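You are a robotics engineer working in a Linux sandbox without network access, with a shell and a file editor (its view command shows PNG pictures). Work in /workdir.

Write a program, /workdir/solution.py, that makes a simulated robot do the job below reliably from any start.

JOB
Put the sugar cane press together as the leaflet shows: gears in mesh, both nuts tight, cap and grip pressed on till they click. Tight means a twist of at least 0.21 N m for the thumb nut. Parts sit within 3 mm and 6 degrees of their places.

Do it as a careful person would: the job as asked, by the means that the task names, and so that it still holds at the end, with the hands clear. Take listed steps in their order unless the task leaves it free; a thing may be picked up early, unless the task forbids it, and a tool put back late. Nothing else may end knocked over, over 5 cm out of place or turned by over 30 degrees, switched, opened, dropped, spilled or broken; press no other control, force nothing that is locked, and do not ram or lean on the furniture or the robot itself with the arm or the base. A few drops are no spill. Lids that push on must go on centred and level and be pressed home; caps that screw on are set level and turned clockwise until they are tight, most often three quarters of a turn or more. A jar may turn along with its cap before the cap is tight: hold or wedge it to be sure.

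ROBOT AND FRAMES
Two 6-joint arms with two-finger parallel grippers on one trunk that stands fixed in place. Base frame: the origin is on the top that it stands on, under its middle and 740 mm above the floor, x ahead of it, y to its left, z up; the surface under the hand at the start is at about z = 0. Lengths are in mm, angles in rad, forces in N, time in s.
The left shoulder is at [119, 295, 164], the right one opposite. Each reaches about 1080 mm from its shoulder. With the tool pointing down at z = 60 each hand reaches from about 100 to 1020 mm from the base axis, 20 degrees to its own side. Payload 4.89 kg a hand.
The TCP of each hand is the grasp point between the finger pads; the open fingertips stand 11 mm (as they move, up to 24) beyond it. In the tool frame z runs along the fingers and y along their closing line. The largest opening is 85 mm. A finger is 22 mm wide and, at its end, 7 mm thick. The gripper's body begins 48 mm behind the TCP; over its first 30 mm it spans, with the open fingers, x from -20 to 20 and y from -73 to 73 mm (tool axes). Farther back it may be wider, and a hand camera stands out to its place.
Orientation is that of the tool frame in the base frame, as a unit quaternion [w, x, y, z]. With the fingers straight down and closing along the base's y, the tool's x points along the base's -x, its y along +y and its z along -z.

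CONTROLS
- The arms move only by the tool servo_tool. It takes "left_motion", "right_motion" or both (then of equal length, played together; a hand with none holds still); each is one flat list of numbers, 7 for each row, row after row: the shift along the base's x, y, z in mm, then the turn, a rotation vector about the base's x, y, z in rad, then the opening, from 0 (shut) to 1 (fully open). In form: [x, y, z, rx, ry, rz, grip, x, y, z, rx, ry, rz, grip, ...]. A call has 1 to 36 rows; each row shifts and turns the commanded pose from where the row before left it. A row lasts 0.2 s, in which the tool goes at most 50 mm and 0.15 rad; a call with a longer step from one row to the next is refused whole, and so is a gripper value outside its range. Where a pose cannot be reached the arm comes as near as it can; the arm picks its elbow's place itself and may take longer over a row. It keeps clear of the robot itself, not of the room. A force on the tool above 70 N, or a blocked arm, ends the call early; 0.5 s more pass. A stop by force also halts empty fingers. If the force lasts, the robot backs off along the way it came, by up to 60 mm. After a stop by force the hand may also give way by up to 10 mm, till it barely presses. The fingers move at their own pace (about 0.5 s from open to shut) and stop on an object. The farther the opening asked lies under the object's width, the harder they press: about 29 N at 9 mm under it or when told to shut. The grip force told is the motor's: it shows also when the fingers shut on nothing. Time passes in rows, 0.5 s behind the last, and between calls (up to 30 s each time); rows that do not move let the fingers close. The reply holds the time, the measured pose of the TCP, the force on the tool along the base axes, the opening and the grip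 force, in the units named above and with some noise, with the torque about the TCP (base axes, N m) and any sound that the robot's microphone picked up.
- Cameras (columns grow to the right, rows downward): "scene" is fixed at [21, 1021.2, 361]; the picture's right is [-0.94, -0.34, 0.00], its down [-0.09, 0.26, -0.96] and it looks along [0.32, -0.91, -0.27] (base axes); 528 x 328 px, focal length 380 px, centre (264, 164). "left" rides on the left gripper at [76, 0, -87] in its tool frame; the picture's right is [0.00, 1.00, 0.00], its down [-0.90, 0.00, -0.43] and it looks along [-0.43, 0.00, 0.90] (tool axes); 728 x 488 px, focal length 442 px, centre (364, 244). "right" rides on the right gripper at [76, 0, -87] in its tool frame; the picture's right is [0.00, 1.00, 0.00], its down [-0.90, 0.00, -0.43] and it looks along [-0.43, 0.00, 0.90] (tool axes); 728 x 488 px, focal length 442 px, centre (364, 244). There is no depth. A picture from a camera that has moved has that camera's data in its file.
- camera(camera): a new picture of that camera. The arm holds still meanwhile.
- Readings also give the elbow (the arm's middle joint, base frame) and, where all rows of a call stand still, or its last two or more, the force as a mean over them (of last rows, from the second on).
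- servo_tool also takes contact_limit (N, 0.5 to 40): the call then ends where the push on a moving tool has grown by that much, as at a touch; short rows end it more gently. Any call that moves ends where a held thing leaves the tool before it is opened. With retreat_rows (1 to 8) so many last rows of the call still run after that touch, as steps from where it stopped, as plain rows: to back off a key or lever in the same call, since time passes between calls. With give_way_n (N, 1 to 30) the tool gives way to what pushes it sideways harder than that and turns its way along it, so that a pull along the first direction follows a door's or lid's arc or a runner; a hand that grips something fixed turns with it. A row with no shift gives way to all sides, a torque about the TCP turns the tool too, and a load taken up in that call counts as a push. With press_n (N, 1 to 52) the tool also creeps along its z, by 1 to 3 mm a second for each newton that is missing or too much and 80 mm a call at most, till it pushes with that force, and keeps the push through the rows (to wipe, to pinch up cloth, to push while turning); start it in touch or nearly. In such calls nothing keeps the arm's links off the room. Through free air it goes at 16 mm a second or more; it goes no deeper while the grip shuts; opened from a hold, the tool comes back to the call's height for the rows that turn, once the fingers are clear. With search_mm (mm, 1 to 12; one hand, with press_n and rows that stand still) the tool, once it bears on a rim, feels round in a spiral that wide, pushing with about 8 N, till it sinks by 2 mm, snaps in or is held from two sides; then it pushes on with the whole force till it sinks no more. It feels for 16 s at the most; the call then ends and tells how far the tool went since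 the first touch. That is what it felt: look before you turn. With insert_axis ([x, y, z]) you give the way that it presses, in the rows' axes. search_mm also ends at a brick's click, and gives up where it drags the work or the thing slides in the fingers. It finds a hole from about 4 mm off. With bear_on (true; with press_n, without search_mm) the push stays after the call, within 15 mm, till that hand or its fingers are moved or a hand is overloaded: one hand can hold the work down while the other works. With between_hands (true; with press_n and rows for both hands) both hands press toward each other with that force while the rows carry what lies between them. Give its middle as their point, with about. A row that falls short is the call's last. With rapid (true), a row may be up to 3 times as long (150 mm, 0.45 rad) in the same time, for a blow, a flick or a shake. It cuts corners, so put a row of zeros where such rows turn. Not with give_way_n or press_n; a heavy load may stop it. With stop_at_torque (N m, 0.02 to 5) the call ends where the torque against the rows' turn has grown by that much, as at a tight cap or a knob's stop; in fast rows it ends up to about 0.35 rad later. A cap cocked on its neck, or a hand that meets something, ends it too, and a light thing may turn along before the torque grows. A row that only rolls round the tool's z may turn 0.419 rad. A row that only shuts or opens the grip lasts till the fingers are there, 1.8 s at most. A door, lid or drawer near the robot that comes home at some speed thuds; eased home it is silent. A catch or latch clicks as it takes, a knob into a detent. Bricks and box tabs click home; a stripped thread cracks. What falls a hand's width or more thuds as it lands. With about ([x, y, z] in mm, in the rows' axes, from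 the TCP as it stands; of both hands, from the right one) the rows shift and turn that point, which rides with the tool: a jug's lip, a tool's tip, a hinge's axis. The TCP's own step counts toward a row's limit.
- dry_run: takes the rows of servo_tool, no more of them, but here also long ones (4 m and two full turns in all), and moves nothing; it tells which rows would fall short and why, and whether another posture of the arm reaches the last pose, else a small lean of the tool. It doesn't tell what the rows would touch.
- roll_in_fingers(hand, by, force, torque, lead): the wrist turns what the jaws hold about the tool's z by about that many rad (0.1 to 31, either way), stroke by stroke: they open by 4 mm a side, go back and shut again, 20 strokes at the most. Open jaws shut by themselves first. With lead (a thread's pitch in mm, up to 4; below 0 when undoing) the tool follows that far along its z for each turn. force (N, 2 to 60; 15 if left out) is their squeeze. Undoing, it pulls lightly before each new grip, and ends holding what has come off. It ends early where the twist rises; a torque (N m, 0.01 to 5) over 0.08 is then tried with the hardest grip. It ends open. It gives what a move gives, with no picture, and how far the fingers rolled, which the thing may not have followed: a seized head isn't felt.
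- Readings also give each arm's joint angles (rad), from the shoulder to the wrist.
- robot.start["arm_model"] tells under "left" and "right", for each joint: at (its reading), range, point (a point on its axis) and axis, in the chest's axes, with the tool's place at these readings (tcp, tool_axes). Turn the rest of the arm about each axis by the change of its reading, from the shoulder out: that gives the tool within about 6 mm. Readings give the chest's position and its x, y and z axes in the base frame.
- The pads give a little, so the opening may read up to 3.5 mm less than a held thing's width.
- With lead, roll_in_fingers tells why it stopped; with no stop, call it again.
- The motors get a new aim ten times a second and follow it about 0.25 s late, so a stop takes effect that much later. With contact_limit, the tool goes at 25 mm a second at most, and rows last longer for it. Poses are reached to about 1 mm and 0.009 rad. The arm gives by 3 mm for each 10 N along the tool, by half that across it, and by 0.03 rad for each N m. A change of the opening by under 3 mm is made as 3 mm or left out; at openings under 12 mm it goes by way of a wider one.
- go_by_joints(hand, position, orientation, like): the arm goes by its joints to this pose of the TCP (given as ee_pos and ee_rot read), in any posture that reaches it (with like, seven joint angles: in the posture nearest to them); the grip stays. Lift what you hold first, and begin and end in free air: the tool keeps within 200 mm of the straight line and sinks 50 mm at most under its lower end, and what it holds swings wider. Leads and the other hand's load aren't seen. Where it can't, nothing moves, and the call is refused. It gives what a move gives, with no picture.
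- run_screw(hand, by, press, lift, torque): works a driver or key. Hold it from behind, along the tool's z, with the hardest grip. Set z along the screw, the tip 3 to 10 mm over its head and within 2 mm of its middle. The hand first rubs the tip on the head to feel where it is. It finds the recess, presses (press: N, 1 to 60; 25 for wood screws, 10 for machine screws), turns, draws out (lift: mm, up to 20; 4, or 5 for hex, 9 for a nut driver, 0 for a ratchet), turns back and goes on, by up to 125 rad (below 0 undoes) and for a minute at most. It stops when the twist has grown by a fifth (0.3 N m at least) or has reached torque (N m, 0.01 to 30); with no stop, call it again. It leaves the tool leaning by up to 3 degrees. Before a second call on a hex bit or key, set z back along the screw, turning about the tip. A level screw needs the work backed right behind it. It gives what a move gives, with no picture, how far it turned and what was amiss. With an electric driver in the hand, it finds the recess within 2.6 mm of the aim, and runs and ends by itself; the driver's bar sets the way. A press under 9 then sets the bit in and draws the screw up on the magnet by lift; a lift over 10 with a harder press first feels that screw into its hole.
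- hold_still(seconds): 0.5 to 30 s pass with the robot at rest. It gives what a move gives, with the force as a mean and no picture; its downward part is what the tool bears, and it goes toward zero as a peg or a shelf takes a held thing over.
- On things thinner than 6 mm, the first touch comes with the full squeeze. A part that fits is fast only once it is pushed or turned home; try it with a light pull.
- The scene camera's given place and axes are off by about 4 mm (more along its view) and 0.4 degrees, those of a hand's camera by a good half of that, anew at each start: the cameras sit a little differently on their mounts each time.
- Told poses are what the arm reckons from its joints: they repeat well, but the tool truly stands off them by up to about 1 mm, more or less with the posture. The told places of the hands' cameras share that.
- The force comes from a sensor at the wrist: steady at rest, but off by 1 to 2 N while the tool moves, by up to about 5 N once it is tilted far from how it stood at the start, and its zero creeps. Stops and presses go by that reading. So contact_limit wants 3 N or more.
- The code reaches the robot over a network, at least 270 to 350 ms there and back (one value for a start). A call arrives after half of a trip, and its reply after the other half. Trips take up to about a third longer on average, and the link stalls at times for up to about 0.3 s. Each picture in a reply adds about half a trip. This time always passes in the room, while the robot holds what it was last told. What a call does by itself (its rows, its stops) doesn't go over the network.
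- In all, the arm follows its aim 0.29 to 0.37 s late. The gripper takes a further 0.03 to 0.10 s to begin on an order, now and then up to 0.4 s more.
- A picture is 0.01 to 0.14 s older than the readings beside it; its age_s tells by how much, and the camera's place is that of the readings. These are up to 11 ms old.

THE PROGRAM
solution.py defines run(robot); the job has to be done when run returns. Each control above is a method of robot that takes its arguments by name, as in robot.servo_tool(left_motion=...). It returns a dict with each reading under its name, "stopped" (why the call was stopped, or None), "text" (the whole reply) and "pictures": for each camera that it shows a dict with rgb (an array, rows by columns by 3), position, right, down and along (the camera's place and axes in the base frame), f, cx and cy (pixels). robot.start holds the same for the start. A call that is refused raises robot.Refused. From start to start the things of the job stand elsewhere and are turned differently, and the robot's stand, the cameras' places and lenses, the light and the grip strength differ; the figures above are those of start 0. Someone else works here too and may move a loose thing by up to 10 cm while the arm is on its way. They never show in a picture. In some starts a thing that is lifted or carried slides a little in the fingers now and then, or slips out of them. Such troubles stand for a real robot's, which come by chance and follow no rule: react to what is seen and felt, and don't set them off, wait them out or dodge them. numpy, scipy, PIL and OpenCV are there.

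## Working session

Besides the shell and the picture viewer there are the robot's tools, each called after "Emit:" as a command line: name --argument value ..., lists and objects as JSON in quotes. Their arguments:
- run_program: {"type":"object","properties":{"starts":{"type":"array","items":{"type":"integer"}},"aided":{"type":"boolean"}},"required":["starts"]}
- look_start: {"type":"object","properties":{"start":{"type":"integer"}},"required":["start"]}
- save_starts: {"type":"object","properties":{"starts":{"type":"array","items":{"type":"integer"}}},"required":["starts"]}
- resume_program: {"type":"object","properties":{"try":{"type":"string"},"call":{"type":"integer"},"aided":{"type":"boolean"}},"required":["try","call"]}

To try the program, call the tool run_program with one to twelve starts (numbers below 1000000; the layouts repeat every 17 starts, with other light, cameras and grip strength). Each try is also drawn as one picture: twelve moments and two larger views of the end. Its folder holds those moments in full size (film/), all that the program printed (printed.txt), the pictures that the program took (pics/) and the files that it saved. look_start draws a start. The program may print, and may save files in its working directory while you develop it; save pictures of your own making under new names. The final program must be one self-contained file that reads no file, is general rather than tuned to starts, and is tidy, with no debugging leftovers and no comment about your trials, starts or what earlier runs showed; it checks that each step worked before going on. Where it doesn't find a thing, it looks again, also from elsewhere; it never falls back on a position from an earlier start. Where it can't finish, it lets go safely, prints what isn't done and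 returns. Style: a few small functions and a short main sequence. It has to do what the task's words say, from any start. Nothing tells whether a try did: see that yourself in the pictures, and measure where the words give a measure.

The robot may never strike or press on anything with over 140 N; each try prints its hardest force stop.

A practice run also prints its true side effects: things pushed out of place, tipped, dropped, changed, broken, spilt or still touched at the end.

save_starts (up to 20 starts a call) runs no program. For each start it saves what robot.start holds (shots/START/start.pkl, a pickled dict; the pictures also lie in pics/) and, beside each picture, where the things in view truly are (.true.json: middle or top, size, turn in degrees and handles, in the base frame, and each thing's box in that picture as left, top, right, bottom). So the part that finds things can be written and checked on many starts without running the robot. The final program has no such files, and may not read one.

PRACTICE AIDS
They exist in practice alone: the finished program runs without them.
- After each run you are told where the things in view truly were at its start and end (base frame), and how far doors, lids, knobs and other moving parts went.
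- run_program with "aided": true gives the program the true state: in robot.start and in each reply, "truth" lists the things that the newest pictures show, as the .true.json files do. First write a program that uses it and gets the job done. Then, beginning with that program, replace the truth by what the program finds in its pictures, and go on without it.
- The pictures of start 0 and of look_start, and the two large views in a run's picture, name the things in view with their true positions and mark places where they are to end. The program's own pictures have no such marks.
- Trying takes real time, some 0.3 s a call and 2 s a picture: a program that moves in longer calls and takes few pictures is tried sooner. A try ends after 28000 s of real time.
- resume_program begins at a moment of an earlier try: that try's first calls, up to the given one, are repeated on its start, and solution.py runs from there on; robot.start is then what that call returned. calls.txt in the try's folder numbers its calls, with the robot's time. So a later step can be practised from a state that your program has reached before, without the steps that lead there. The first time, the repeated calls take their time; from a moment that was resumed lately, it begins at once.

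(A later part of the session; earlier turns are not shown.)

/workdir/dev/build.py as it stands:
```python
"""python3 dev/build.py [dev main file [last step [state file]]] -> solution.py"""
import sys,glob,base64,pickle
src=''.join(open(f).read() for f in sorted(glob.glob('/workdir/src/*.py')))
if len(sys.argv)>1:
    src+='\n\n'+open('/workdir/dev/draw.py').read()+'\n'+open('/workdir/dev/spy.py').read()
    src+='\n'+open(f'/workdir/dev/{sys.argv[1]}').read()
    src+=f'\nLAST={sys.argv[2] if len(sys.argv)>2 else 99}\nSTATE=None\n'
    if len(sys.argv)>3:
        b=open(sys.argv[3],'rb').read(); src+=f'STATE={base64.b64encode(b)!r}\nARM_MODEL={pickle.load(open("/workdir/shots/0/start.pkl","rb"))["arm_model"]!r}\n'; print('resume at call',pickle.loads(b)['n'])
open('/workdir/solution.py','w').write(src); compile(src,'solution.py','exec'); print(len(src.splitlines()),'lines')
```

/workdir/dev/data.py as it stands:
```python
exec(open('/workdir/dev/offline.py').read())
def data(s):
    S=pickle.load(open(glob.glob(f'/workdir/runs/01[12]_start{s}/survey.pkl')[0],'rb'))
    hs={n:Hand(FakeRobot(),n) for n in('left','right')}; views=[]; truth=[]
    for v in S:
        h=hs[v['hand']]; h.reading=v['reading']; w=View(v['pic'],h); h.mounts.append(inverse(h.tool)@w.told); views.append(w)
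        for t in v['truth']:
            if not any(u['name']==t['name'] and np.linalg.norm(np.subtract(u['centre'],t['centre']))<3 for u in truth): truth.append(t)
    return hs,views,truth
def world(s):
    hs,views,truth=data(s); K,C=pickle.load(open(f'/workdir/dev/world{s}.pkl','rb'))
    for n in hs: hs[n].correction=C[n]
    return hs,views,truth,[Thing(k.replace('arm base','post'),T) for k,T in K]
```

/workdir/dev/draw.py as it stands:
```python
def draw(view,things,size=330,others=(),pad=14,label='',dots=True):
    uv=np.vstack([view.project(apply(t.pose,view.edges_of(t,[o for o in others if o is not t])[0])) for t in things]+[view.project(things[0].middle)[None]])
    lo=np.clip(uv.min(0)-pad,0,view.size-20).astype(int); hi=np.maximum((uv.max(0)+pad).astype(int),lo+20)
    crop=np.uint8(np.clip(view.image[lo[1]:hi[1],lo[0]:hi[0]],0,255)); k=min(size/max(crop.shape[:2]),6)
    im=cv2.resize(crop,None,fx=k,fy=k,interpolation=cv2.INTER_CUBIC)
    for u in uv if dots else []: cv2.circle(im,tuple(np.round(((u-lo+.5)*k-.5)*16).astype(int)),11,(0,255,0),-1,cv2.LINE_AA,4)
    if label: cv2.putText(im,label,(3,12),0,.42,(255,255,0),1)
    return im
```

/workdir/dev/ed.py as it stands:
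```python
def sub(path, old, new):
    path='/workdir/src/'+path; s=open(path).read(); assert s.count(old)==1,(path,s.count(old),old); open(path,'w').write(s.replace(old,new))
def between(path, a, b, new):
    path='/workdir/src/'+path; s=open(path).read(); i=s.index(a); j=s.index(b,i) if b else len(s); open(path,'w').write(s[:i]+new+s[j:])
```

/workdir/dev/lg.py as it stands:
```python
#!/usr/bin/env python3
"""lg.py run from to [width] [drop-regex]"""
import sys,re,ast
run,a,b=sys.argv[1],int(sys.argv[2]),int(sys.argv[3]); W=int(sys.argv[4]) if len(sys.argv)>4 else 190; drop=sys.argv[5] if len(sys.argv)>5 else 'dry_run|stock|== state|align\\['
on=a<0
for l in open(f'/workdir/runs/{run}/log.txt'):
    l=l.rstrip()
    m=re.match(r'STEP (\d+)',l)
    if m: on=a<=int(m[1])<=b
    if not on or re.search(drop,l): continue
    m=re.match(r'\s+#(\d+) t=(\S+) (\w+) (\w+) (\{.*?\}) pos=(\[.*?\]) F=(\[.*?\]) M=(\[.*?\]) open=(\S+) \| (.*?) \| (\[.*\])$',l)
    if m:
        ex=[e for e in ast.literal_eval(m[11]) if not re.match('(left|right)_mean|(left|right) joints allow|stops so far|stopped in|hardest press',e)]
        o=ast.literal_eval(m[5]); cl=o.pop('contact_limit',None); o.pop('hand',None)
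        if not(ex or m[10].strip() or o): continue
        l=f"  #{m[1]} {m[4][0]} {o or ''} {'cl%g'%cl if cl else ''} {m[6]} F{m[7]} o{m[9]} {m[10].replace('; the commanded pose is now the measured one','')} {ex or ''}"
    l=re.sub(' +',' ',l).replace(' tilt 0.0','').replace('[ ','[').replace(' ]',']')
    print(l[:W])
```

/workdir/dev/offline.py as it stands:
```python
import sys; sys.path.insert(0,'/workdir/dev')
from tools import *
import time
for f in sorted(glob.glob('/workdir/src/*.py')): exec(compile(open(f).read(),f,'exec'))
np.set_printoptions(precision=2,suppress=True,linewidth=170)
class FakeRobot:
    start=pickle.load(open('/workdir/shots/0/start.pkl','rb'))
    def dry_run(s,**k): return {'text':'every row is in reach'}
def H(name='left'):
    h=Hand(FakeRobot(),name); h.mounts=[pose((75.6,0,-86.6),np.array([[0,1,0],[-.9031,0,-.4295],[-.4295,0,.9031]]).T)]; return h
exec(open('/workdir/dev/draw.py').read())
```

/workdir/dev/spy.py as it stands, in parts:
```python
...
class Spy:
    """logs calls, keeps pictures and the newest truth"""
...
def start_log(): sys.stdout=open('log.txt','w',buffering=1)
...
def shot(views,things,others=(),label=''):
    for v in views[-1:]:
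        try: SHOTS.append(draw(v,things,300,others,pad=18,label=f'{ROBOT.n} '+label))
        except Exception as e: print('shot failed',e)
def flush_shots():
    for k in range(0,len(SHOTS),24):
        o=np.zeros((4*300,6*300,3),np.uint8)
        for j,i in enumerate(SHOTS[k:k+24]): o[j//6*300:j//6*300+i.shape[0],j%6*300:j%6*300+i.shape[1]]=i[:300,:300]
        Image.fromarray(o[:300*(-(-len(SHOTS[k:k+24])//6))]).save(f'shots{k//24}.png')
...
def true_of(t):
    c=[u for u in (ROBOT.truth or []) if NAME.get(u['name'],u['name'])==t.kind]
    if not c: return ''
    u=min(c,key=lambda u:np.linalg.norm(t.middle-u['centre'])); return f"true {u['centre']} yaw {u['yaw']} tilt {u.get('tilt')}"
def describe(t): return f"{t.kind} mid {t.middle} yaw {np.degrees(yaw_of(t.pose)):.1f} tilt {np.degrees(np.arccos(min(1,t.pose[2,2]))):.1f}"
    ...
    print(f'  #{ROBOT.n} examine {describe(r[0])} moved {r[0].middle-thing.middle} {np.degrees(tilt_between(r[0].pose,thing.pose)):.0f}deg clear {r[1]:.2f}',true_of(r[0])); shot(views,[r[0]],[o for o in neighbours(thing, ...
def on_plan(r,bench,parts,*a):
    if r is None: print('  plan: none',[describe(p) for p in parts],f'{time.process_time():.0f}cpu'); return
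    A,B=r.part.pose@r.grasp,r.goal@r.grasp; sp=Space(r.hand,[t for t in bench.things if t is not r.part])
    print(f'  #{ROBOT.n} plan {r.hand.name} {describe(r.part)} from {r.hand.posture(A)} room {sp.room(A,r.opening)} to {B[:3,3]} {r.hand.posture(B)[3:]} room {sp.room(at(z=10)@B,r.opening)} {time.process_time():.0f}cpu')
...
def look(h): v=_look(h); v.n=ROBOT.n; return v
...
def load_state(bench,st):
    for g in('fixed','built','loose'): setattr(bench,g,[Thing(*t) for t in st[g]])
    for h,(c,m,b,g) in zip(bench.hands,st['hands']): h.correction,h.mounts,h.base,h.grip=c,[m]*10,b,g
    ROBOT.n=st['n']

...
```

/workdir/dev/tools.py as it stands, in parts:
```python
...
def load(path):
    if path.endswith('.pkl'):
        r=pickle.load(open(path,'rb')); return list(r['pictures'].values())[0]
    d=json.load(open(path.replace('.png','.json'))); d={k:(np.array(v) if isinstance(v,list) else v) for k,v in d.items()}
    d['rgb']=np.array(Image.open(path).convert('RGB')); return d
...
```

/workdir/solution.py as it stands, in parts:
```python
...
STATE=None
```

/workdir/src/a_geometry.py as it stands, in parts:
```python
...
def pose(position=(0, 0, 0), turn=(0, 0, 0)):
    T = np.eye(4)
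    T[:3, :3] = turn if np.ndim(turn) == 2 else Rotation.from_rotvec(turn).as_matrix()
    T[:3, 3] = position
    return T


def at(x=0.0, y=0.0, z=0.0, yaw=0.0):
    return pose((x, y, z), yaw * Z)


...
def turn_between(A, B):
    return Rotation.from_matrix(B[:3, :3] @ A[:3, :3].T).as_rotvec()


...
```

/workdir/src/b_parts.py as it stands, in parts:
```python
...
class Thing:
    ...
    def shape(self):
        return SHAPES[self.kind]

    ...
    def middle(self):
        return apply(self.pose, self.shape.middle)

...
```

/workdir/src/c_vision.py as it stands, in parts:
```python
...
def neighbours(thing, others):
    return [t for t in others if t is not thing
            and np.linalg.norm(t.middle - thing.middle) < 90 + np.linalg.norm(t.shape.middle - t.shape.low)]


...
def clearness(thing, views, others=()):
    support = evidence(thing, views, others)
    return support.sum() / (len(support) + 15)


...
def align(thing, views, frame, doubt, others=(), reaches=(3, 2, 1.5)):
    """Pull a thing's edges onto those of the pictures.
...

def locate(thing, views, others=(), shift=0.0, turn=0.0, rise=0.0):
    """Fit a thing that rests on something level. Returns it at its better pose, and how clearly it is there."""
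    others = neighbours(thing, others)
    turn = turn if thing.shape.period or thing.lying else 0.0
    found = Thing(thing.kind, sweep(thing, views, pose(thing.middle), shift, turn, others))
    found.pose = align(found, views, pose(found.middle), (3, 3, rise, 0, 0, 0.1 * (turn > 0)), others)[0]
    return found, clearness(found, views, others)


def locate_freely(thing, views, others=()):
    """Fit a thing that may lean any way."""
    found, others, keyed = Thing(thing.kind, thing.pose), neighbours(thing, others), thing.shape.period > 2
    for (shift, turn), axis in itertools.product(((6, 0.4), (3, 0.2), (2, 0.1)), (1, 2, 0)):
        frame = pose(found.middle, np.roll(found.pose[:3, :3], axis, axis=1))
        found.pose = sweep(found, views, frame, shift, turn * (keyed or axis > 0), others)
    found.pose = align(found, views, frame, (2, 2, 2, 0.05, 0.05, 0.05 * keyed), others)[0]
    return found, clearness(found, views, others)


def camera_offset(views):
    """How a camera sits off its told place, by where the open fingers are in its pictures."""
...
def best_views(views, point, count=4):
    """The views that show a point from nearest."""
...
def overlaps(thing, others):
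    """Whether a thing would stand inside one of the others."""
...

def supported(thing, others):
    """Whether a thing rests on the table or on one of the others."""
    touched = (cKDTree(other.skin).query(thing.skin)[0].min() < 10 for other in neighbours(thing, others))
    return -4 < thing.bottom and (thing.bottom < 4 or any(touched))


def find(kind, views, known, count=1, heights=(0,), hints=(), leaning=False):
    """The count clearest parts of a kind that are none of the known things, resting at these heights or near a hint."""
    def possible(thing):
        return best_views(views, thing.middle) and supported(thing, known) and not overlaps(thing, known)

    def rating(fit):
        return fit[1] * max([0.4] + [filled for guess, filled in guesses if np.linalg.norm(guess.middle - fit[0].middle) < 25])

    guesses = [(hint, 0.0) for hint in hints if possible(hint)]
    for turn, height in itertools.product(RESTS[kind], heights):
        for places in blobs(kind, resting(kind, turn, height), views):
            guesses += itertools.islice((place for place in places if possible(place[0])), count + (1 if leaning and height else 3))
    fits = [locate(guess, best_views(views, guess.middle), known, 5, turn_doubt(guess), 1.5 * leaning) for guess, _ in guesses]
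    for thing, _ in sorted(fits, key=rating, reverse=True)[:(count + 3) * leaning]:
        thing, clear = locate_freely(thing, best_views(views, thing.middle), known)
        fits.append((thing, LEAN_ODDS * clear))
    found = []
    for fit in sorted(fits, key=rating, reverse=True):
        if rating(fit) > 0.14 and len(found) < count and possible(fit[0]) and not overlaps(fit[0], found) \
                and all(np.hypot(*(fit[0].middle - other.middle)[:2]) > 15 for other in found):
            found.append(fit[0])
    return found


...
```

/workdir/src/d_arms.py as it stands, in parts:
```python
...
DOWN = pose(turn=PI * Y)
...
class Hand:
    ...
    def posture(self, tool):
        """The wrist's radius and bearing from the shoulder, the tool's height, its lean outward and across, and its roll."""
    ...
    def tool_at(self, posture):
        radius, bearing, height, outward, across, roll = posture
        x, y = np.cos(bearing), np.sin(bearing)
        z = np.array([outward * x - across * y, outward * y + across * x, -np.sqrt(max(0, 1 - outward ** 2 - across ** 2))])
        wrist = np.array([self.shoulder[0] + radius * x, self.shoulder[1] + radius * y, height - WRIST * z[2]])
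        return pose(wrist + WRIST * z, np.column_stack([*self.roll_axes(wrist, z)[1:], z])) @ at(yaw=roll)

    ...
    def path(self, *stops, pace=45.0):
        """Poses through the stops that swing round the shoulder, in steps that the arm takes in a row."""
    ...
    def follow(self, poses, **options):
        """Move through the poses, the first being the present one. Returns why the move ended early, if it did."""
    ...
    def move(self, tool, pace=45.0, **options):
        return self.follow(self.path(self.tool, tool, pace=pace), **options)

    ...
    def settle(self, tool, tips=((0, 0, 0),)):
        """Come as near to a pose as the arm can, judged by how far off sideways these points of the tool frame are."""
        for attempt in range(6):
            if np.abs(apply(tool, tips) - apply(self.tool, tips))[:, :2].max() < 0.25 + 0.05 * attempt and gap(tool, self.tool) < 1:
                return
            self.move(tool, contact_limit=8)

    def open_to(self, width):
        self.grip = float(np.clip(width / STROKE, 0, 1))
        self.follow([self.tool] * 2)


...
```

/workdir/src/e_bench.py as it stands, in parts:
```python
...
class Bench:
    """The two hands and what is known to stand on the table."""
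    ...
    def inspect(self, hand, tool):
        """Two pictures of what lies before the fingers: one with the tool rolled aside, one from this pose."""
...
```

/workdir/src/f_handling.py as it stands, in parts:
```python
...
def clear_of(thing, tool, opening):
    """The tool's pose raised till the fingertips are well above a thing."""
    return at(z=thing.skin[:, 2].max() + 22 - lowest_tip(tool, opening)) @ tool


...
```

```bash
cd /workdir; sed -i 's/def on_plan(r,bench,parts,\*a):/def on_plan(r,bench,parts,*a,**k):/' dev/spy.py; python3 dev/lg.py 020_start9 0 99 215 'dry_run|== state|   stock'; echo; echo =========; python3 dev/lg.py 020_start10 0 99 215 'dry_run|== state|   stock'
```

```text
STEP 0 nut
 #93 plan right nut mid [356.55 -35.55 7.] yaw 0.0 from [485.62 0.91 26.87 0. -0. 0.63] room [4.61 25. inf] to [278.92 117.59 157.87] [0. -0. -0.1] room [15.73 25. inf] 110cpu
 #101 examine nut mid [355.67 -35.44 7.75] yaw 0.0 moved [-0.88 0.1 0.75] 0deg clear 0.65 true [357.0, -35.0, 7.0] yaw -32.0 tilt 0
 FALL nut mid [355.17 -35.76 120.88] yaw -0.0
 #107 r [356.0, -35.2, 196.6] F[0.1, -0.2, 0.0] o57.9 ['heard=thud']
Trying again: let fall
 #173 take_stock nut 20 views 116s
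 new nut mid [371.33 -97.88 4.59] yaw 0.0 true [372.0, -97.0, 7.0] yaw -151.0 tilt 180
 truth {('thumb nut', (372.0, -97.0, 7.0), -151.0, 180)}
 #174 plan right nut mid [371.33 -97.88 4.59] yaw 0.0 from [448.06 0.8 24.45 0. -0. -0.02] room [2.19 9.34 48.21] to [278.92 117.59 157.87] [0. -0. -0.1] room [15.73 25. inf] 229cpu
 #182 examine nut mid [370.97 -97.49 3.94] yaw 0.0 moved [-0.36 0.39 -0.65] 0deg clear 0.60 true [372.0, -97.0, 7.0] yaw -151.0 tilt 180
 RESULT ok nut true [372.0, -98.0, 47.0] yaw -151.0 tilt 180 nut mid [371.28 -97.47 43.86] yaw -0.0
 #190 r cl4 [371.2, -97.4, 24.4] F[0.4, 0.0, 0.0] o28.0 touch 
 #190 let go nut mid [371.38 -97.27 4.16] yaw -0.0
STEP 1 cap
 #193 plan right cap mid [194.68 -42.78 8.] yaw 0.0 from [400.64 1.23 27.3 0. -0. 0.1] room [4.14 16.44 inf] to [279.54 -0.41 185.3] [0. -0. 0.01] room [25. 25. inf] 231cpu
 #201 examine cap mid [194.68 -41.61 8.77] yaw 0.0 moved [0. 1.17 0.77] 0deg clear 0.65
 FALL cap mid [195.08 -41.31 178.59] yaw -0.0
 #208 r [235.7, -18.7, 198.6] F[-0.2, -0.6, 0.3] o50.9 ['heard=thud']
Trying again: let fall
 #274 take_stock cap 20 views 107s
 new cap mid [183.92 28.41 7.71] yaw 0.0
 truth set()
 #277 plan left cap mid [183.92 28.41 7.71] yaw 0.0 from [410.63 -1.26 27.01 0. 0. 0.12] room [3.85 16.66 inf] to [280.75 0.4 185.3] [0. 0. -0.01] room [25. 25. inf] 340cpu
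 #285 examine cap mid [185.52 29.33 8.51] yaw 0.0 moved [1.6 0.92 0.8] 0deg clear 0.67
 RESULT ok cap cap mid [185.58 29.36 48.11] yaw 0.0
 #292 l cl4 [185.7, 28.9, 27.3] F[0.3, -0.6, -0.7] o20.8 touch 
 #292 let go cap mid [185.58 29.16 8.71] yaw 0.0
STEP 2 washer
 plan: none ['washer mid [307.31 408.2 18.] yaw 0.0', 'washer mid [309.02 357.72 18.] yaw 0.0'] 342cpu
 #295 plan left washer mid [307.31 408.2 18.] yaw 0.0 from [305.94 0.07 37.14 -0.23 -0.11 0.] room [4.3 24.86 inf] to [284.58 116.31 149.14] [-0.24 -0.09 -0.04] room [15.07 25. inf] 343cpu
 #303 examine washer mid [306.87 407.1 17.87] yaw 0.0 moved [-0.43 -1.11 -0.13] 0deg clear 0.77 true [306.0, 407.0, 18.0] yaw -88.0 tilt 0
 FALL washer mid [306.79 406.9 70.93] yaw -0.0
Trying again: let fall
 #373 take_stock washer 20 views 86s
 new washer mid [306.61 406.94 16.47] yaw 0.0 true [306.0, 407.0, 18.0] yaw -78.0 tilt 0
 truth {('washer', (308.0, 357.0, 18.0), -88.0, 0), ('washer', (306.0, 407.0, 18.0), -78.0, 0)}
 plan: none ['washer mid [306.61 406.94 16.47] yaw 0.0'] 431cpu
 #376 plan left washer mid [306.61 406.94 16.47] yaw 0.0 from [374.16 -0.12 35.86 -0.5 0.07 0.45] room [3.34 21.52 inf] to [287.94 114.36 149.39] [-0.48 -0.15 -0.03] room [15.07 25. inf] 431cpu
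 #384 examine washer mid [306.94 407.04 17.97] yaw 0.0 moved [0.33 0.11 1.5] 0deg clear 0.81 true [306.0, 407.0, 18.0] yaw -78.0 tilt 0
 RESULT ok washer true [307.0, 407.0, 57.0] yaw -78.0 tilt 1 washer mid [307.02 407.06 55.92] yaw 0.0
 #391 l cl4 [314.6, 404.9, 36.4] F[1.0, 0.2, -1.3] o23.7 touch 
 #391 let go washer mid [307.12 406.86 16.42] yaw 0.0
STEP 3 side roller
 #394 plan left side roller mid [486.39 314.74 58.] yaw 0.0 from [439.17 -0.24 111.51 0. 0. 0.07] room [25. 25. inf] to [280.84 48.4 143.51] [0. 0. 0.07] room [25. 25. inf] 433cpu
 #402 examine side roller mid [485.71 315.38 58.05] yaw -10.4 moved [-0.69 0.64 0.05] 0deg clear 0.44 true [485.0, 315.0, 58.0] yaw 109.0 tilt 0
 FALL side roller mid [390.49 138.84 226.83] yaw -36.9 tilt 0.3
 #409 l [350.4, 98.1, 281.0] F[0.2, 0.0, -1.2] o44.5 ['heard=thud']
Trying again: let fall
 #473 take_stock roller 20 views 151s
 new side roller mid [391.39 138.72 57.15] yaw 0.0 true [390.0, 139.0, 58.0] yaw 74.0 tilt 0
 truth {('side roller', (272.0, 528.0, 58.0), -97.0, 0), ('drive roller', (439.0, 157.0, 67.0), -94.0, 0), ('side roller', (390.0, 139.0, 58.0), 74.0, 0)}
 #476 plan left side roller mid [391.39 138.72 57.15] yaw 0.0 from [434.61 -0.7 110.66 0. 0. -0.65] room [19.01 25. inf] to [280.84 48.4 143.51] [0. 0. 0.07] room [25. 25. inf] 590cpu
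 #484 examine side roller mid [391.37 138.89 57.83] yaw 13.4 moved [-0.02 0.17 0.69] 0deg clear 0.49 true [390.0, 139.0, 58.0] yaw 74.0 tilt 0
 RESULT ok side roller true [390.0, 138.0, 98.0] yaw 74.0 tilt 0 side roller mid [390.97 138.56 98.49] yaw 13.4 tilt 0.2
 #492 l cl4 [391.1, 138.9, 111.0] F[-0.1, -0.6, -4.4] o14.1 touch 
 #492 let go side roller mid [391.06 138.87 58.39] yaw 13.4
STEP 4 grip
 plan: none [] 595cpu
Traceback (most recent call last):
 File "solution.py", line 1629, in run
 move=choose(bench,step); pick(bench,move)
 File "solution.py", line 1377, in choose
 fetch(bench, parts)
 ~~~~~^^^^^^^^^^^^^^
 File "solution.py", line 1229, in fetch
 move = plan(bench, parts, lambda hand: free_spots(bench, hand, kind, turn), LEANS, slack, spare=True)
 File "solution.py", line 1550, in g
 r=f(*a,**k); after(r,*a,**k); return r
 ~~~~~^^^^^^^^^^
TypeError: on_plan() got an unexpected keyword argument 'spare'

=========
STEP 0 washer
 #89 plan left washer mid [310.02 579.13 18.] yaw 0.0 from [296.28 0.57 35.12 0. -0. 0.77] room [4.31 24.99 inf] to [380.1 268.14 147.12] [0. 0. -0.06] room [15.04 25. inf] 127cpu
 #97 examine washer mid [309.66 578.86 19.95] yaw 0.0 moved [-0.35 -0.27 1.95] 0deg clear 0.79 true [310.0, 579.0, 18.0] yaw -83.0 tilt 0
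 FALL washer mid [371.05 483.08 175.88] yaw -5.8 tilt 0.5
 #103 l [387.6, 425.8, 193.8] F[-0.6, 0.5, -0.4] o54.5 ['heard=thud']
Trying again: let fall
 #167 take_stock washer 20 views 110s
 new washer mid [374.98 507.81 4.38] yaw 0.0 true [376.0, 509.0, 1.0] yaw 78.0 tilt 180
 truth {('washer', (376.0, 509.0, 1.0), 78.0, 180), ('washer', (316.0, 529.0, 18.0), -83.0, 0)}
 #170 plan left washer mid [374.98 507.81 4.38] yaw 0.0 from [326.89 0.27 26.5 0. -0. 0.69] room [3.69 17.6 42.99] to [380.1 268.14 152.12] [0. 0. -0.06] room [15.04 25. inf] 240cpu
 #178 examine washer mid [375.33 508.71 2.37] yaw 0.0 moved [0.35 0.9 -2.] 0deg clear 0.66 true [376.0, 509.0, 1.0] yaw 78.0 tilt 180
 #182 l [375.5, 508.0, 25.5] F[-0.9, -0.5, 3.1] o0.0 stopped in row 2 (left hand): the force on the tool passed its limit at 70 N (the readings are from after the stop) 
Trying again: the fingers missed the washer
 #247 take_stock washer 20 views 112s
 new washer mid [373.87 504.3 4.82] yaw 0.5 tilt 6.1 true [375.0, 504.0, 1.0] yaw 71.0 tilt 180
 gone washer mid [375.33 508.71 2.37] yaw 0.0
 truth {('washer', (316.0, 529.0, 18.0), -83.0, 0), ('washer', (375.0, 504.0, 1.0), 71.0, 180)}
 #250 plan left washer mid [373.87 504.3 4.82] yaw 0.5 tilt 6.1 from [337.48 0.34 27.88 -0.05 -0.09 0.22] room [2.29 16.96 49.52] to [380.03 268.05 153.17] [0. 0. -0.06] room [14.95 25. inf] 354cpu
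 #258 examine washer mid [374.12 504.73 2.61] yaw 0.5 tilt 6.1 moved [0.25 0.43 -2.21] 0deg clear 0.62 true [375.0, 504.0, 1.0] yaw 71.0 tilt 180
 #261 l cl4 [374.2, 506.7, 24.7] F[0.3, -0.1, 0.3] o38.3 touch 
Trying again: the fingers missed the washer
 #327 take_stock washer 20 views 94s
 new washer mid [378.27 497.62 4.91] yaw 0.5 tilt 6.1 true [379.0, 498.0, 1.0] yaw 83.0 tilt 180
 gone washer mid [374.12 504.73 2.61] yaw 0.5 tilt 6.1
 truth {('washer', (379.0, 498.0, 1.0), 83.0, 180), ('washer', (316.0, 529.0, 18.0), -83.0, 0)}
 #330 plan left washer mid [378.27 497.62 4.91] yaw 0.5 tilt 6.1 from [339.51 0.32 27.87 -0.05 -0.09 -2.43] room [2.21 18.07 48.94] to [380.12 268.24 153.08] [0. 0. -0.06] room [14.94 25. inf] 451cpu
 #337 examine washer mid [376.17 497.62 -1.59] yaw 0.5 tilt 6.1 moved [-2.11 -0. -6.5] 0deg clear 0.79 true [379.0, 498.0, 1.0] yaw 83.0 tilt 180
 #340 l cl4 [376.7, 499.8, 25.2] F[-0.2, -0.4, 0.6] o37.7 touch 
Trying again: the fingers missed the washer
 #406 take_stock washer 20 views 101s
 new washer mid [377.59 485.78 4.92] yaw -0.3 tilt 8.1 true [379.0, 486.0, 1.0] yaw 81.0 tilt 180
 gone washer mid [376.17 497.62 -1.59] yaw 0.5 tilt 6.1
 truth {('washer', (379.0, 486.0, 1.0), 81.0, 180), ('washer', (316.0, 529.0, 18.0), -83.0, 0)}
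 #409 plan left washer mid [377.59 485.78 4.92] yaw -0.3 tilt 8.1 from [346.65 0.12 28.13 -0.09 0.11 0.52] room [1.86 16.94 47.25] to [379.96 268.26 153.42] [0. 0. -0.06] room [14.91 25. inf] 555cpu
 #417 examine washer mid [378.11 485.87 2.03] yaw -0.3 tilt 8.1 moved [0.52 0.09 -2.88] 0deg clear 0.56 true [379.0, 486.0, 1.0] yaw 81.0 tilt 180
 #420 l cl4 [380.6, 483.8, 25.3] F[-0.2, -0.9, 0.7] o38.3 touch 
Trying again: the fingers missed the washer
 #486 take_stock washer 20 views 110s
 new washer mid [378.08 496.74 4.93] yaw 0.4 tilt 8.5 true [379.0, 497.0, 1.0] yaw 74.0 tilt 180
 gone washer mid [378.11 485.87 2.03] yaw -0.3 tilt 8.1
 truth {('washer', (316.0, 529.0, 18.0), -83.0, 0), ('washer', (379.0, 497.0, 1.0), 74.0, 180)}
 #489 plan left washer mid [378.08 496.74 4.93] yaw 0.4 tilt 8.5 from [358.81 0.3 27.7 -0.12 -0.08 -0.63] room [2.04 17.13 55.57] to [379.98 268.19 153.] [0. 0. -0.06] room [14.98 25. inf] 668cpu
 #497 examine washer mid [378.69 497.25 2.81] yaw 0.4 tilt 8.5 moved [0.61 0.51 -2.12] 0deg clear 0.60 true [379.0, 497.0, 1.0] yaw 74.0 tilt 180
 #500 l cl4 [380.6, 500.1, 25.1] F[-0.4, -0.8, 0.4] o38.0 touch 
Trying again: the fingers missed the washer
 RESULT FAILED washer
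STEP 1 nut
 #503 plan left nut mid [484.67 237.35 7.] yaw 0.0 from [462.19 -0.41 26.87 0. 0. -1.16] room [4.61 18.92 46.05] to [380.1 268.14 157.87] [0. 0. -0.06] room [17.07 25. inf] 669cpu
 #511 examine nut mid [484.48 237.46 8.28] yaw 0.0 moved [-0.19 0.11 1.28] 0deg clear 0.67 true [485.0, 237.0, 7.0] yaw -145.0 tilt 0
 FALL nut mid [484.94 237.8 176.54] yaw -0.0
 #517 l [458.4, 245.2, 196.2] F[-0.3, -1.0, -0.3] o57.7 ['heard=thud']
Trying again: let fall
 #581 take_stock nut 20 views 133s
 new nut mid [584.28 203.68 7.39] yaw 0.0 true [585.0, 203.0, 7.0] yaw -142.0 tilt 0
 truth {('thumb nut', (585.0, 203.0, 7.0), -142.0, 0)}
 plan: none ['nut mid [584.28 203.68 7.39] yaw 0.0'] 804cpu
Traceback (most recent call last):
 File "solution.py", line 1629, in run
 move=choose(bench,step); pick(bench,move)
 File "solution.py", line 1377, in choose
 fetch(bench, parts)
 ~~~~~^^^^^^^^^^^^^^
 File "solution.py", line 1229, in fetch
 move = plan(bench, parts, lambda hand: free_spots(bench, hand, kind, turn), LEANS, slack, spare=True)
 File "solution.py", line 1550, in g
 r=f(*a,**k); after(r,*a,**k); return r
 ~~~~~^^^^^^^^^^
TypeError: on_plan() got an unexpected keyword argument 'spare'
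```

```bash
cd /workdir; ls runs/019_*/state1[89].pkl runs/019_*/state20.pkl 2>/dev/null; grep -h "== state 1[89]" runs/019_*/log.txt; sed -n 178,184p runs/020_start10/calls.txt | cut -c1-400; cat dev/h1.py dev/t3.py dev/ed.py
```

```text
runs/019_start1/state18.pkl
runs/019_start6/state18.pkl
runs/019_start6/state19.pkl
== state 18 at call 869 t=2305.3
== state 18 at call 685 t=1881.7
== state 19 at call 722 t=1962.6
178 342.6 s camera
179 344.6 s servo_tool
180 346.7 s servo_tool
181 349.7 s servo_tool
182 351.4 s servo_tool
183 353.1 s servo_tool
184 353.5 s dry_run
exec(open('/workdir/dev/offline.py').read())
def views_of(run,state):
    P=pickle.load(open(f'/workdir/runs/{run}/pics.pkl','rb')); st=pickle.load(open(f'/workdir/runs/{run}/{state}.pkl','rb'))
    hs={n:Hand(FakeRobot(),n) for n in('left','right')}
    for h,(c,m,b,g) in zip(hs.values(),st['hands']): h.correction,h.mounts,h.base=c,[m],b
    files=sorted((f for f in glob.glob(f'/workdir/runs/{run}/pics/*.png') if '/000_' not in f),key=lambda f:int(f.split('/')[-1].split('_')[0]))[-len(P):]
    class Lazy:
        ns=[p.get('n') for p in P]
        def __len__(s): return len(P)
        def call(s,n): return s[s.ns.index(n)]
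        def upto(s,n,k=2): i=max(j for j,m in enumerate(s.ns) if m<=n); return s[i-k+1:i+1]
        def __getitem__(s,i):
            if isinstance(i,slice): return [s[j] for j in range(len(P))[i]]
            p=P[i]; h=hs[p['hand']]; h.reading=p['reading']; pic=dict(p['pic'])
            if 'rgb' not in pic: pic['rgb']=np.array(Image.open(files[i]).convert('RGB'))
            v=View(pic,h); v.truth=p['truth']; v.n=p.get('n'); return v
    return hs,Lazy(),st
if __name__=='__main__':
    hs,V,st=views_of('015_start1','state12'); ims=[]
    for i,v in enumerate(V):
        for x in AXES:
            top=apply(v.hand.base,(x,0,150 if x else 158)); d=np.linalg.norm(v.camera[:3,3]-top); uv=v.project(top)
            if d<175 and v.shows(uv,40) and v.open_ground[v.cells(uv)]:
                u=uv.astype(int); im=cv2.resize(np.uint8(v.image[u[1]-40:u[1]+40,u[0]-40:u[0]+40]),None,fx=3.75,fy=3.75,interpolation=cv2.INTER_CUBIC); cv2.putText(im,f'{i} {x} d{d:.0f}',(3,12),0,.45,(255,255,0)); ims.append(im)
    ims+= [ims[0]*0]*(-len(ims)%6)
    Image.fromarray(np.vstack([np.hstack(ims[i:i+6]) for i in range(0,len(ims),6)])).save('/workdir/pics/m.png')
"""offline stock test: t3.py old:9 019_start3 ..."""
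import sys; ARGS=sys.argv[1:]
__name__='x'; exec(open('/workdir/dev/h1.py').read()); exec(open('/workdir/dev/data.py').read().split('\n',1)[1])
NAME={'juice pan':'pan','top plate':'plate','spacer tube':'spacer','bronze bushing':'bushing','gear wheel':'gear','thumb nut':'nut','press crank':'crank','crank grip':'grip','shaft cap':'cap','roller holder':'holder','parts board':'rack'}
def merge(lists):
    out=[]
    for l in lists:
        for t in l or []:
            if 'centre' in t and not any(u['name']==t['name'] and np.linalg.norm(np.subtract(u['centre'],t['centre']))<4 for u in out): out.append(t)
    return out
def bench_for(a):
    b=Bench(FakeRobot())
    if a.startswith('old:'):
        hs,views,truth,K=world(int(a[4:])); b.built=[t for t in K if t.kind=='base']
    else:
        hs,V,st=views_of(a,'state0'); views=V[:24]; truth=merge(v.truth for v in views); b.built=[Thing(*t) for t in st['built']]; K=[Thing(*t) for t in st['loose']]
    truth=truth+[dict(name=t.kind,centre=t.middle) for t in K if t.kind in('cap','nut','grip','holder','rack')]
    b.hands=list(hs.values()); b.fixed.append(find_leaflet(views[:16]))
    if a.startswith('old:'):
        for h in b.hands: h.base=b.built[0].pose
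    return b,views,truth
def report(b,views,truth):
    out=[]
    for t in b.loose:
        c=[u for u in truth if NAME.get(u['name'],u['name'])==t.kind]
        d=min([np.linalg.norm(t.middle-u['centre']) for u in c],default=-1)
        near=best_views(views,t.middle); cl=clearness(t,near,neighbours(t,b.things)); f=1
        out.append(f"{t.kind[:3]}{'' if t.upright else '/%d'%np.degrees(tilt_between(t.pose,np.eye(4)))} {cl*100:.0f}"+(f' !!{d:.0f}@{t.middle.round()}' if d>5 else ' ?' if d<0 else ''))
    return ', '.join(out)
if ARGS and ARGS[0]!='-':
  for a in ARGS:
    b,views,truth=bench_for(a); t0=time.time(); b.take_stock(views)
    print(a,f'{time.time()-t0:.0f}s',len(b.loose),'leaf',b.fixed[-1].pose[:2,3],round(np.degrees(yaw_of(b.fixed[-1].pose)),1),report(b,views,truth),flush=True)
    pickle.dump(([(t.kind,t.pose) for t in b.fixed],[(t.kind,t.pose) for t in b.built],[(t.kind,t.pose) for t in b.loose],[h.base for h in b.hands]),open(f'/workdir/dev/lay_{a.replace(":","")}.pkl','wb'))
def sub(path, old, new):
    path='/workdir/src/'+path; s=open(path).read(); assert s.count(old)==1,(path,s.count(old),old); open(path,'w').write(s.replace(old,new))
def between(path, a, b, new):
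    path='/workdir/src/'+path; s=open(path).read(); i=s.index(a); j=s.index(b,i) if b else len(s); open(path,'w').write(s[:i]+new+s[j:])
```

```bash
cd /workdir; python3 - <<'E'
import pickle
st=pickle.load(open('runs/019_start6/state19.pkl','rb'))
import numpy as np
np.set_printoptions(precision=1,suppress=True)
for g in('fixed','built','loose'):
    print(g,[(k,p[:3,3]) for k,p in st[g]])
E
cat dev/offline.py; tail -30 runs/019_start6/log.txt | cut -c1-250
```

```text
fixed [('post', array([0., 0., 0.])), ('post', array([ 60.1, 420.1,   0. ])), ('post', array([  60.1, -419.9,    0. ])), ('leaflet', array([602.,   8.,   0.]))]
built [('base', array([380.7, -50.5,   0.5])), ('pan', array([379.9, -50.3,  29.8])), ('side roller', array([381.5,  -2.5,  30.9])), ('drive roller', array([381. , -50.1,  32.1])), ('side roller', array([380.9, -98.2,  32.1])), ('spacer', array([380.6,  67.5,  30.5])), ('spacer', array([ 380.8, -168.5,   30.5])), ('plate', array([379.9, -50.3, 118.8])), ('bushing', array([380.7,  -2.5, 119.5])), ('bushing', array([379.9, -50.3, 118.8])), ('bushing', array([380.7, -98.5, 119.5])), ('washer', array([380.6,  67.5, 129.5])), ('washer', array([ 380.8, -168.5,  129.5])), ('nut', array([380.6,  67.5, 131.5])), ('nut', array([ 380.1, -168.3,  130.8])), ('gear', array([381.5,  -2.5, 133.5])), ('gear', array([380.9, -98.2, 133.5])), ('gear', array([381.3, -50.1, 133.5])), ('crank', array([379.6, -50.5, 146.8])), ('cap', array([381. , -50.1, 157.5]))]
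loose [('holder', array([501.3, 270.6,   0. ])), ('rack', array([392.8, 264.2,  -0. ])), ('grip', array([ 217.4, -124.1,   12.5]))]
import sys; sys.path.insert(0,'/workdir/dev')
from tools import *
import time
for f in sorted(glob.glob('/workdir/src/*.py')): exec(compile(open(f).read(),f,'exec'))
np.set_printoptions(precision=2,suppress=True,linewidth=170)
class FakeRobot:
    start=pickle.load(open('/workdir/shots/0/start.pkl','rb'))
    def dry_run(s,**k): return {'text':'every row is in reach'}
def H(name='left'):
    h=Hand(FakeRobot(),name); h.mounts=[pose((75.6,0,-86.6),np.array([[0,1,0],[-.9031,0,-.4295],[-.4295,0,.9031]]).T)]; return h
exec(open('/workdir/dev/draw.py').read())
   #906 t=2363.9 servo_tool left {} pos=[300.2, 290.0, 395.2] F=[1.6, -0.5, -0.9] M=[0.11, 0.29, -0.02] open=85.1 |  | ["left joints allow a turn about the tool's z of=[2.967, -2.967]"]
   #908 t=2368.1 servo_tool left {} pos=[289.8, 300.2, 229.8] F=[1.9, -1.5, -2.3] M=[0.17, 0.47, -0.17] open=85.1 |  | ["left joints allow a turn about the tool's z of=[2.967, -2.967]"]
   #910 t=2371.8 servo_tool left {} pos=[260.3, 69.7, 230.0] F=[1.6, -1.5, -1.7] M=[0.19, 0.41, -0.17] open=85.1 |  | ['left_mean force=[1.63, -2.36, -1.73]', 'right_mean force=[-0.11, 0.09, 0.11]', "left joints allow a turn about the tool's z of=[3.
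   #912 t=2376.1 servo_tool left {} pos=[299.8, 60.2, 394.6] F=[0.5, 0.2, -0.8] M=[-0.01, 0.11, 0.01] open=85.1 |  | ['left_mean force=[1.06, -0.29, -1.09]', 'right_mean force=[-0.13, -0.03, 0.12]', "left joints allow a turn about the tool's z of=[3.
   #914 t=2379.2 servo_tool left {} pos=[450.3, 59.7, 395.2] F=[0.7, -0.5, -1.2] M=[0.08, 0.16, -0.02] open=85.1 |  | ['left_mean force=[1.32, -0.14, -0.96]', 'right_mean force=[-0.14, 0.12, 0.15]', "left joints allow a turn about the tool's z of=[3.
   #916 t=2382.4 servo_tool left {} pos=[604.9, 100.5, 395.0] F=[1.0, -0.5, -1.0] M=[0.08, 0.18, -0.02] open=85.1 |  | ["left joints allow a turn about the tool's z of=[3.316, -2.793]"]
   #918 t=2386.2 servo_tool left {} pos=[604.3, 379.7, 395.0] F=[0.9, -0.1, -1.2] M=[0.04, 0.2, 0.01] open=85.1 |  | ['left_mean force=[0.68, 0.53, -1.17]', 'right_mean force=[-0.13, -0.1, 0.04]', "left joints allow a turn about the tool's z of=[2.79
   #920 t=2389.3 servo_tool left {} pos=[521.0, 429.3, 429.7] F=[0.4, -0.4, -0.9] M=[0.04, 0.06, 0.02] open=85.1 |  | ['left_mean force=[0.62, 0.34, -1.22]', 'right_mean force=[0.06, -0.35, -0.03]', "left joints allow a turn about the tool's z of=[2.
   #921 t=2390.7 servo_tool right {} pos=[520.2, -429.1, 430.0] F=[-0.1, -0.2, 0.0] M=[0.03, -0.02, -0.03] open=85.1 |  | ['left_mean force=[0.74, -0.13, -0.75]', 'right_mean force=[-0.01, -0.19, -0.01]', "right joints allow a turn about the tool's z
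   #922 t=2393.1 servo_tool right {} pos=[449.3, -330.3, 395.7] F=[0.5, -0.1, -0.3] M=[0.03, 0.08, -0.01] open=85.1 |  | ["right joints allow a turn about the tool's z of=[3.142, -2.967]"]
   #924 t=2396.1 servo_tool right {} pos=[300.2, -290.3, 394.7] F=[1.0, -0.3, -0.8] M=[0.05, 0.16, -0.02] open=85.1 |  | ["right joints allow a turn about the tool's z of=[2.967, -2.967]"]
   #926 t=2400.3 servo_tool right {} pos=[290.3, -300.0, 229.8] F=[1.8, -0.3, -1.0] M=[0.05, 0.26, -0.04] open=85.1 |  | ["right joints allow a turn about the tool's z of=[2.967, -2.967]"]
   #928 t=2403.9 servo_tool right {} pos=[259.7, -69.8, 229.9] F=[2.1, -1.1, -1.1] M=[0.11, 0.3, -0.13] open=85.1 |  | ['left_mean force=[0.7, -0.2, -0.81]', 'right_mean force=[1.91, 0.21, -1.18]', "right joints allow a turn about the tool's z of=[2.
   #930 t=2408.2 servo_tool right {} pos=[300.5, -60.1, 395.7] F=[0.3, -0.4, -0.7] M=[0.04, 0.07, -0.04] open=85.1 |  | ['left_mean force=[0.67, -0.13, -0.92]', 'right_mean force=[0.79, -0.43, -0.89]', "right joints allow a turn about the tool's z of
   #932 t=2411.3 servo_tool right {} pos=[449.6, -60.3, 394.5] F=[0.6, 0.2, -1.0] M=[-0.04, 0.11, 0.0] open=85.1 |  | ["right joints allow a turn about the tool's z of=[2.618, -3.316]"]
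   #934 t=2414.5 servo_tool right {} pos=[605.3, -99.4, 395.1] F=[0.6, -0.2, -0.4] M=[0.01, 0.08, -0.03] open=85.1 |  | ['left_mean force=[0.6, -0.13, -0.89]', 'right_mean force=[0.89, -0.47, -0.05]', "right joints allow a turn about the tool's z of=
   #936 t=2418.3 servo_tool right {} pos=[604.5, -380.6, 395.0] F=[0.7, -0.1, -0.7] M=[0.03, 0.11, -0.02] open=85.1 |  | ["right joints allow a turn about the tool's z of=[3.142, -2.793]"]
   stock holder mid [501.38 270.61  10.  ] yaw 89.9 tilt 0.0
   stock rack mid [392.62 264.39   8.5 ] yaw -95.7 tilt 0.0
   stock grip mid [ 247.05 -132.57   12.47] yaw -15.8 tilt 90.0
  plan: none []
  plan: none ['grip mid [ 247.05 -132.57   12.47] yaw -15.8 tilt 90.0']
TROUBLE grip: there is no room to take the grip
Traceback (most recent call last):
  File "solution.py", line 1320, in run
    do(bench,step)
    ~~^^^^^^^^^^^^
  File "solution.py", line 1214, in do
    raise Trouble(f"the {step.kind} could not be put in its place")
<run_path>.Trouble: the grip could not be put in its place
```

```bash
cd /workdir; python3 - <<'E'
import sys; sys.path.insert(0,'dev')
from ed import *
sub('c_vision.py','''def locate(thing, views, others=(), shift=0.0, turn=0.0, rise=0.0):
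    """Fit a thing that rests on something level. Returns it at its better pose, and how clearly it is there."""
    others = neighbours(thing, others)
    turn = turn if thing.shape.period or thing.lying else 0.0
''','''def propped(thing, others):
    """Whether one of the others is near enough to hold a thing up."""
    return any(cKDTree(other.skin).query(thing.skin)[0].min() < 8 for other in neighbours(thing, others))


def locate(thing, views, others=(), shift=0.0, turn=0.0, rise=0.0):
    """Fit a thing that rests on something level. Returns it at its better pose, and how clearly it is there."""
    others = neighbours(thing, others)
    turn = turn if thing.shape.period or thing.lying else 0.0
    if thing.bottom < 1 or not propped(thing, others):
        thing, rise = Thing(thing.kind, at(z=-thing.bottom) @ thing.pose), 0.0
''')
sub('c_vision.py','''    found.pose = align(found, views, frame, (2, 2, 2, 0.05, 0.05, 0.05 * keyed), others)[0]
    return found, clearness(found, views, others)
''','''    found.pose = align(found, views, frame, (2, 2, 2, 0.05, 0.05, 0.05 * keyed), others)[0]
    if propped(found, others):
        return found, clearness(found, views, others)
    return locate(found, views, others) if found.lying or found.kind == "crank" else (found, 0.0)
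''')
between('c_vision.py','def supported(','def find(','')
sub('c_vision.py','''        return best_views(views, thing.middle) and supported(thing, known) and not overlaps(thing, known)
''','''        supported = -2 < thing.bottom and (thing.bottom < 2 or propped(thing, known))
        return supported and best_views(views, thing.middle) and not overlaps(thing, known)
''')
E
cat > dev/main3.py <<'E'
"""dev only: pinch a washer from the bare table"""
def run(robot):
    global ROBOT, VERBOSE
    start_log(); ROBOT=robot=Spy(robot); robot.keep=True
    robot.start.setdefault('arm_model',ARM_MODEL)
    bench=Bench(robot); load_state(bench,pickle.loads(base64.b64decode(STATE))); hand=bench.hands[0]
    try:
        part=min((t for t in bench.loose if t.kind=='washer'),key=lambda t:-t.middle[1]); part.pose=at(375.3,508.7,0)
        hand.open_to(38)
        for k,(wide,back,to) in enumerate([(31,0,20),(31,0,0),(31,1,20),(31,0,20),(31,0,0),(31,1,0)]):
            print('TRY',wide,back,to); VERBOSE=False
            hand.open_to(wide)
            tool=hand.tool_at((*hand.posture(pose(part.middle)@DOWN)[:2],24,0,0,.4*k-1))
            views=bench.inspect(hand,clear_of(part,tool,wide))
            seen,clear=locate(part,views,[t for t in bench.things if t is not part],shift=15); part.pose=seen.pose
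            print(describe(seen),clear,true_of(seen)); tool[:2,3]=seen.middle[:2]
            VERBOSE=True
            hand.move(at(z=5)@tool,contact_limit=8); hand.settle(at(z=5)@tool)
            hand.rise(-10,pace=.8,contact_limit=3); print('tilt',np.degrees(turn_between(tool,hand.tool)))
            if back: hand.rise(back)
            hand.open_to(to); hand.follow([hand.tool]*2)
            hand.rise(25,pace=5); v=hand.look(); print(true_of(part)); shot([v],[Thing('washer',at(z=25)@part.pose)],[],f'{wide} {back} {to}')
            if hand.opening>21.5: hand.rise(-27,pace=3,contact_limit=4)
            hand.open_to(38); hand.rise(20)
    except Exception: traceback.print_exc(file=sys.stdout)
    flush_shots()
E
python3 dev/build.py main3.py 0 runs/020_start10/state0.pkl
```

```text
resume at call 88
1639 lines
```

Emit:
resume_program --try "020_start10" --call 178 --aided true

```text
start 10: the program ran to its end; ended at 532 s after 117 calls; force stops 2, the hardest at 70 N; side effects: none; picture: runs/021_start10/film.png
truly, at the start (base frame, mm): side roller middle [323.0, 320.0, 58.0], turned -160.0 degrees; drive roller middle [493.0, 44.0, 67.0], turned -84.0 degrees; side roller middle [559.0, 265.0, 58.0], turned -37.0 degrees; spacer tube middle [323.0, 470.0, 52.0], turned -83.0 degrees; washer middle [310.0, 579.0, 18.0], turned -83.0 degrees; spacer tube middle [330.0, 410.0, 52.0], turned -83.0 degrees; washer middle [316.0, 529.0, 18.0], turned -83.0 degrees; top plate middle [475.0, -146.0, 5.0], turned -68.0 degrees; bronze bushing middle [226.0, 399.0, 7.0], turned -178.0 degrees; gear wheel middle [465.0, 663.0, 7.0], turned -50.0 degrees; bronze bushing middle [346.0, -104.0, 7.0], turned -98.0 degrees; gear wheel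 middle [240.0, 320.0, 7.0], turned 177.0 degrees; bronze bushing middle [247.0, 221.0, 7.0], turned 62.0 degrees; gear wheel middle [451.0, 305.0, 7.0], turned -7.0 degrees; press crank middle [520.0, 159.0, 20.0], turned 0.0 degrees; thumb nut middle [485.0, 237.0, 7.0], turned -145.0 degrees
truly, at the end (base frame, mm): side roller middle [323.0, 320.0, 58.0], turned -160.0 degrees; drive roller middle [493.0, 44.0, 67.0], turned -84.0 degrees; side roller middle [559.0, 265.0, 58.0], turned -37.0 degrees; spacer tube middle [323.0, 470.0, 52.0], turned -83.0 degrees; washer middle [370.0, 496.0, 1.0], turned 74.0 degrees; spacer tube middle [330.0, 410.0, 52.0], turned -83.0 degrees; washer middle [316.0, 529.0, 18.0], turned -83.0 degrees; top plate middle [475.0, -146.0, 5.0], turned -68.0 degrees; bronze bushing middle [226.0, 399.0, 7.0], turned -178.0 degrees; gear wheel middle [465.0, 663.0, 7.0], turned -50.0 degrees; gear wheel middle [240.0, 320.0, 7.0], turned 177.0 degrees; bronze bushing middle [247.0, 221.0, 7.0], turned 62.0 degrees; press crank middle [520.0, 159.0, 20.0], turned 0.0 degrees; crank grip middle [635.0, -193.0, 13.0], turned 133.0 degrees; shaft cap middle [238.0, 159.0, 8.0], turned -41.0 degrees; parts board middle [320.0, 494.0, 13.0], turned -83.0 degrees
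```

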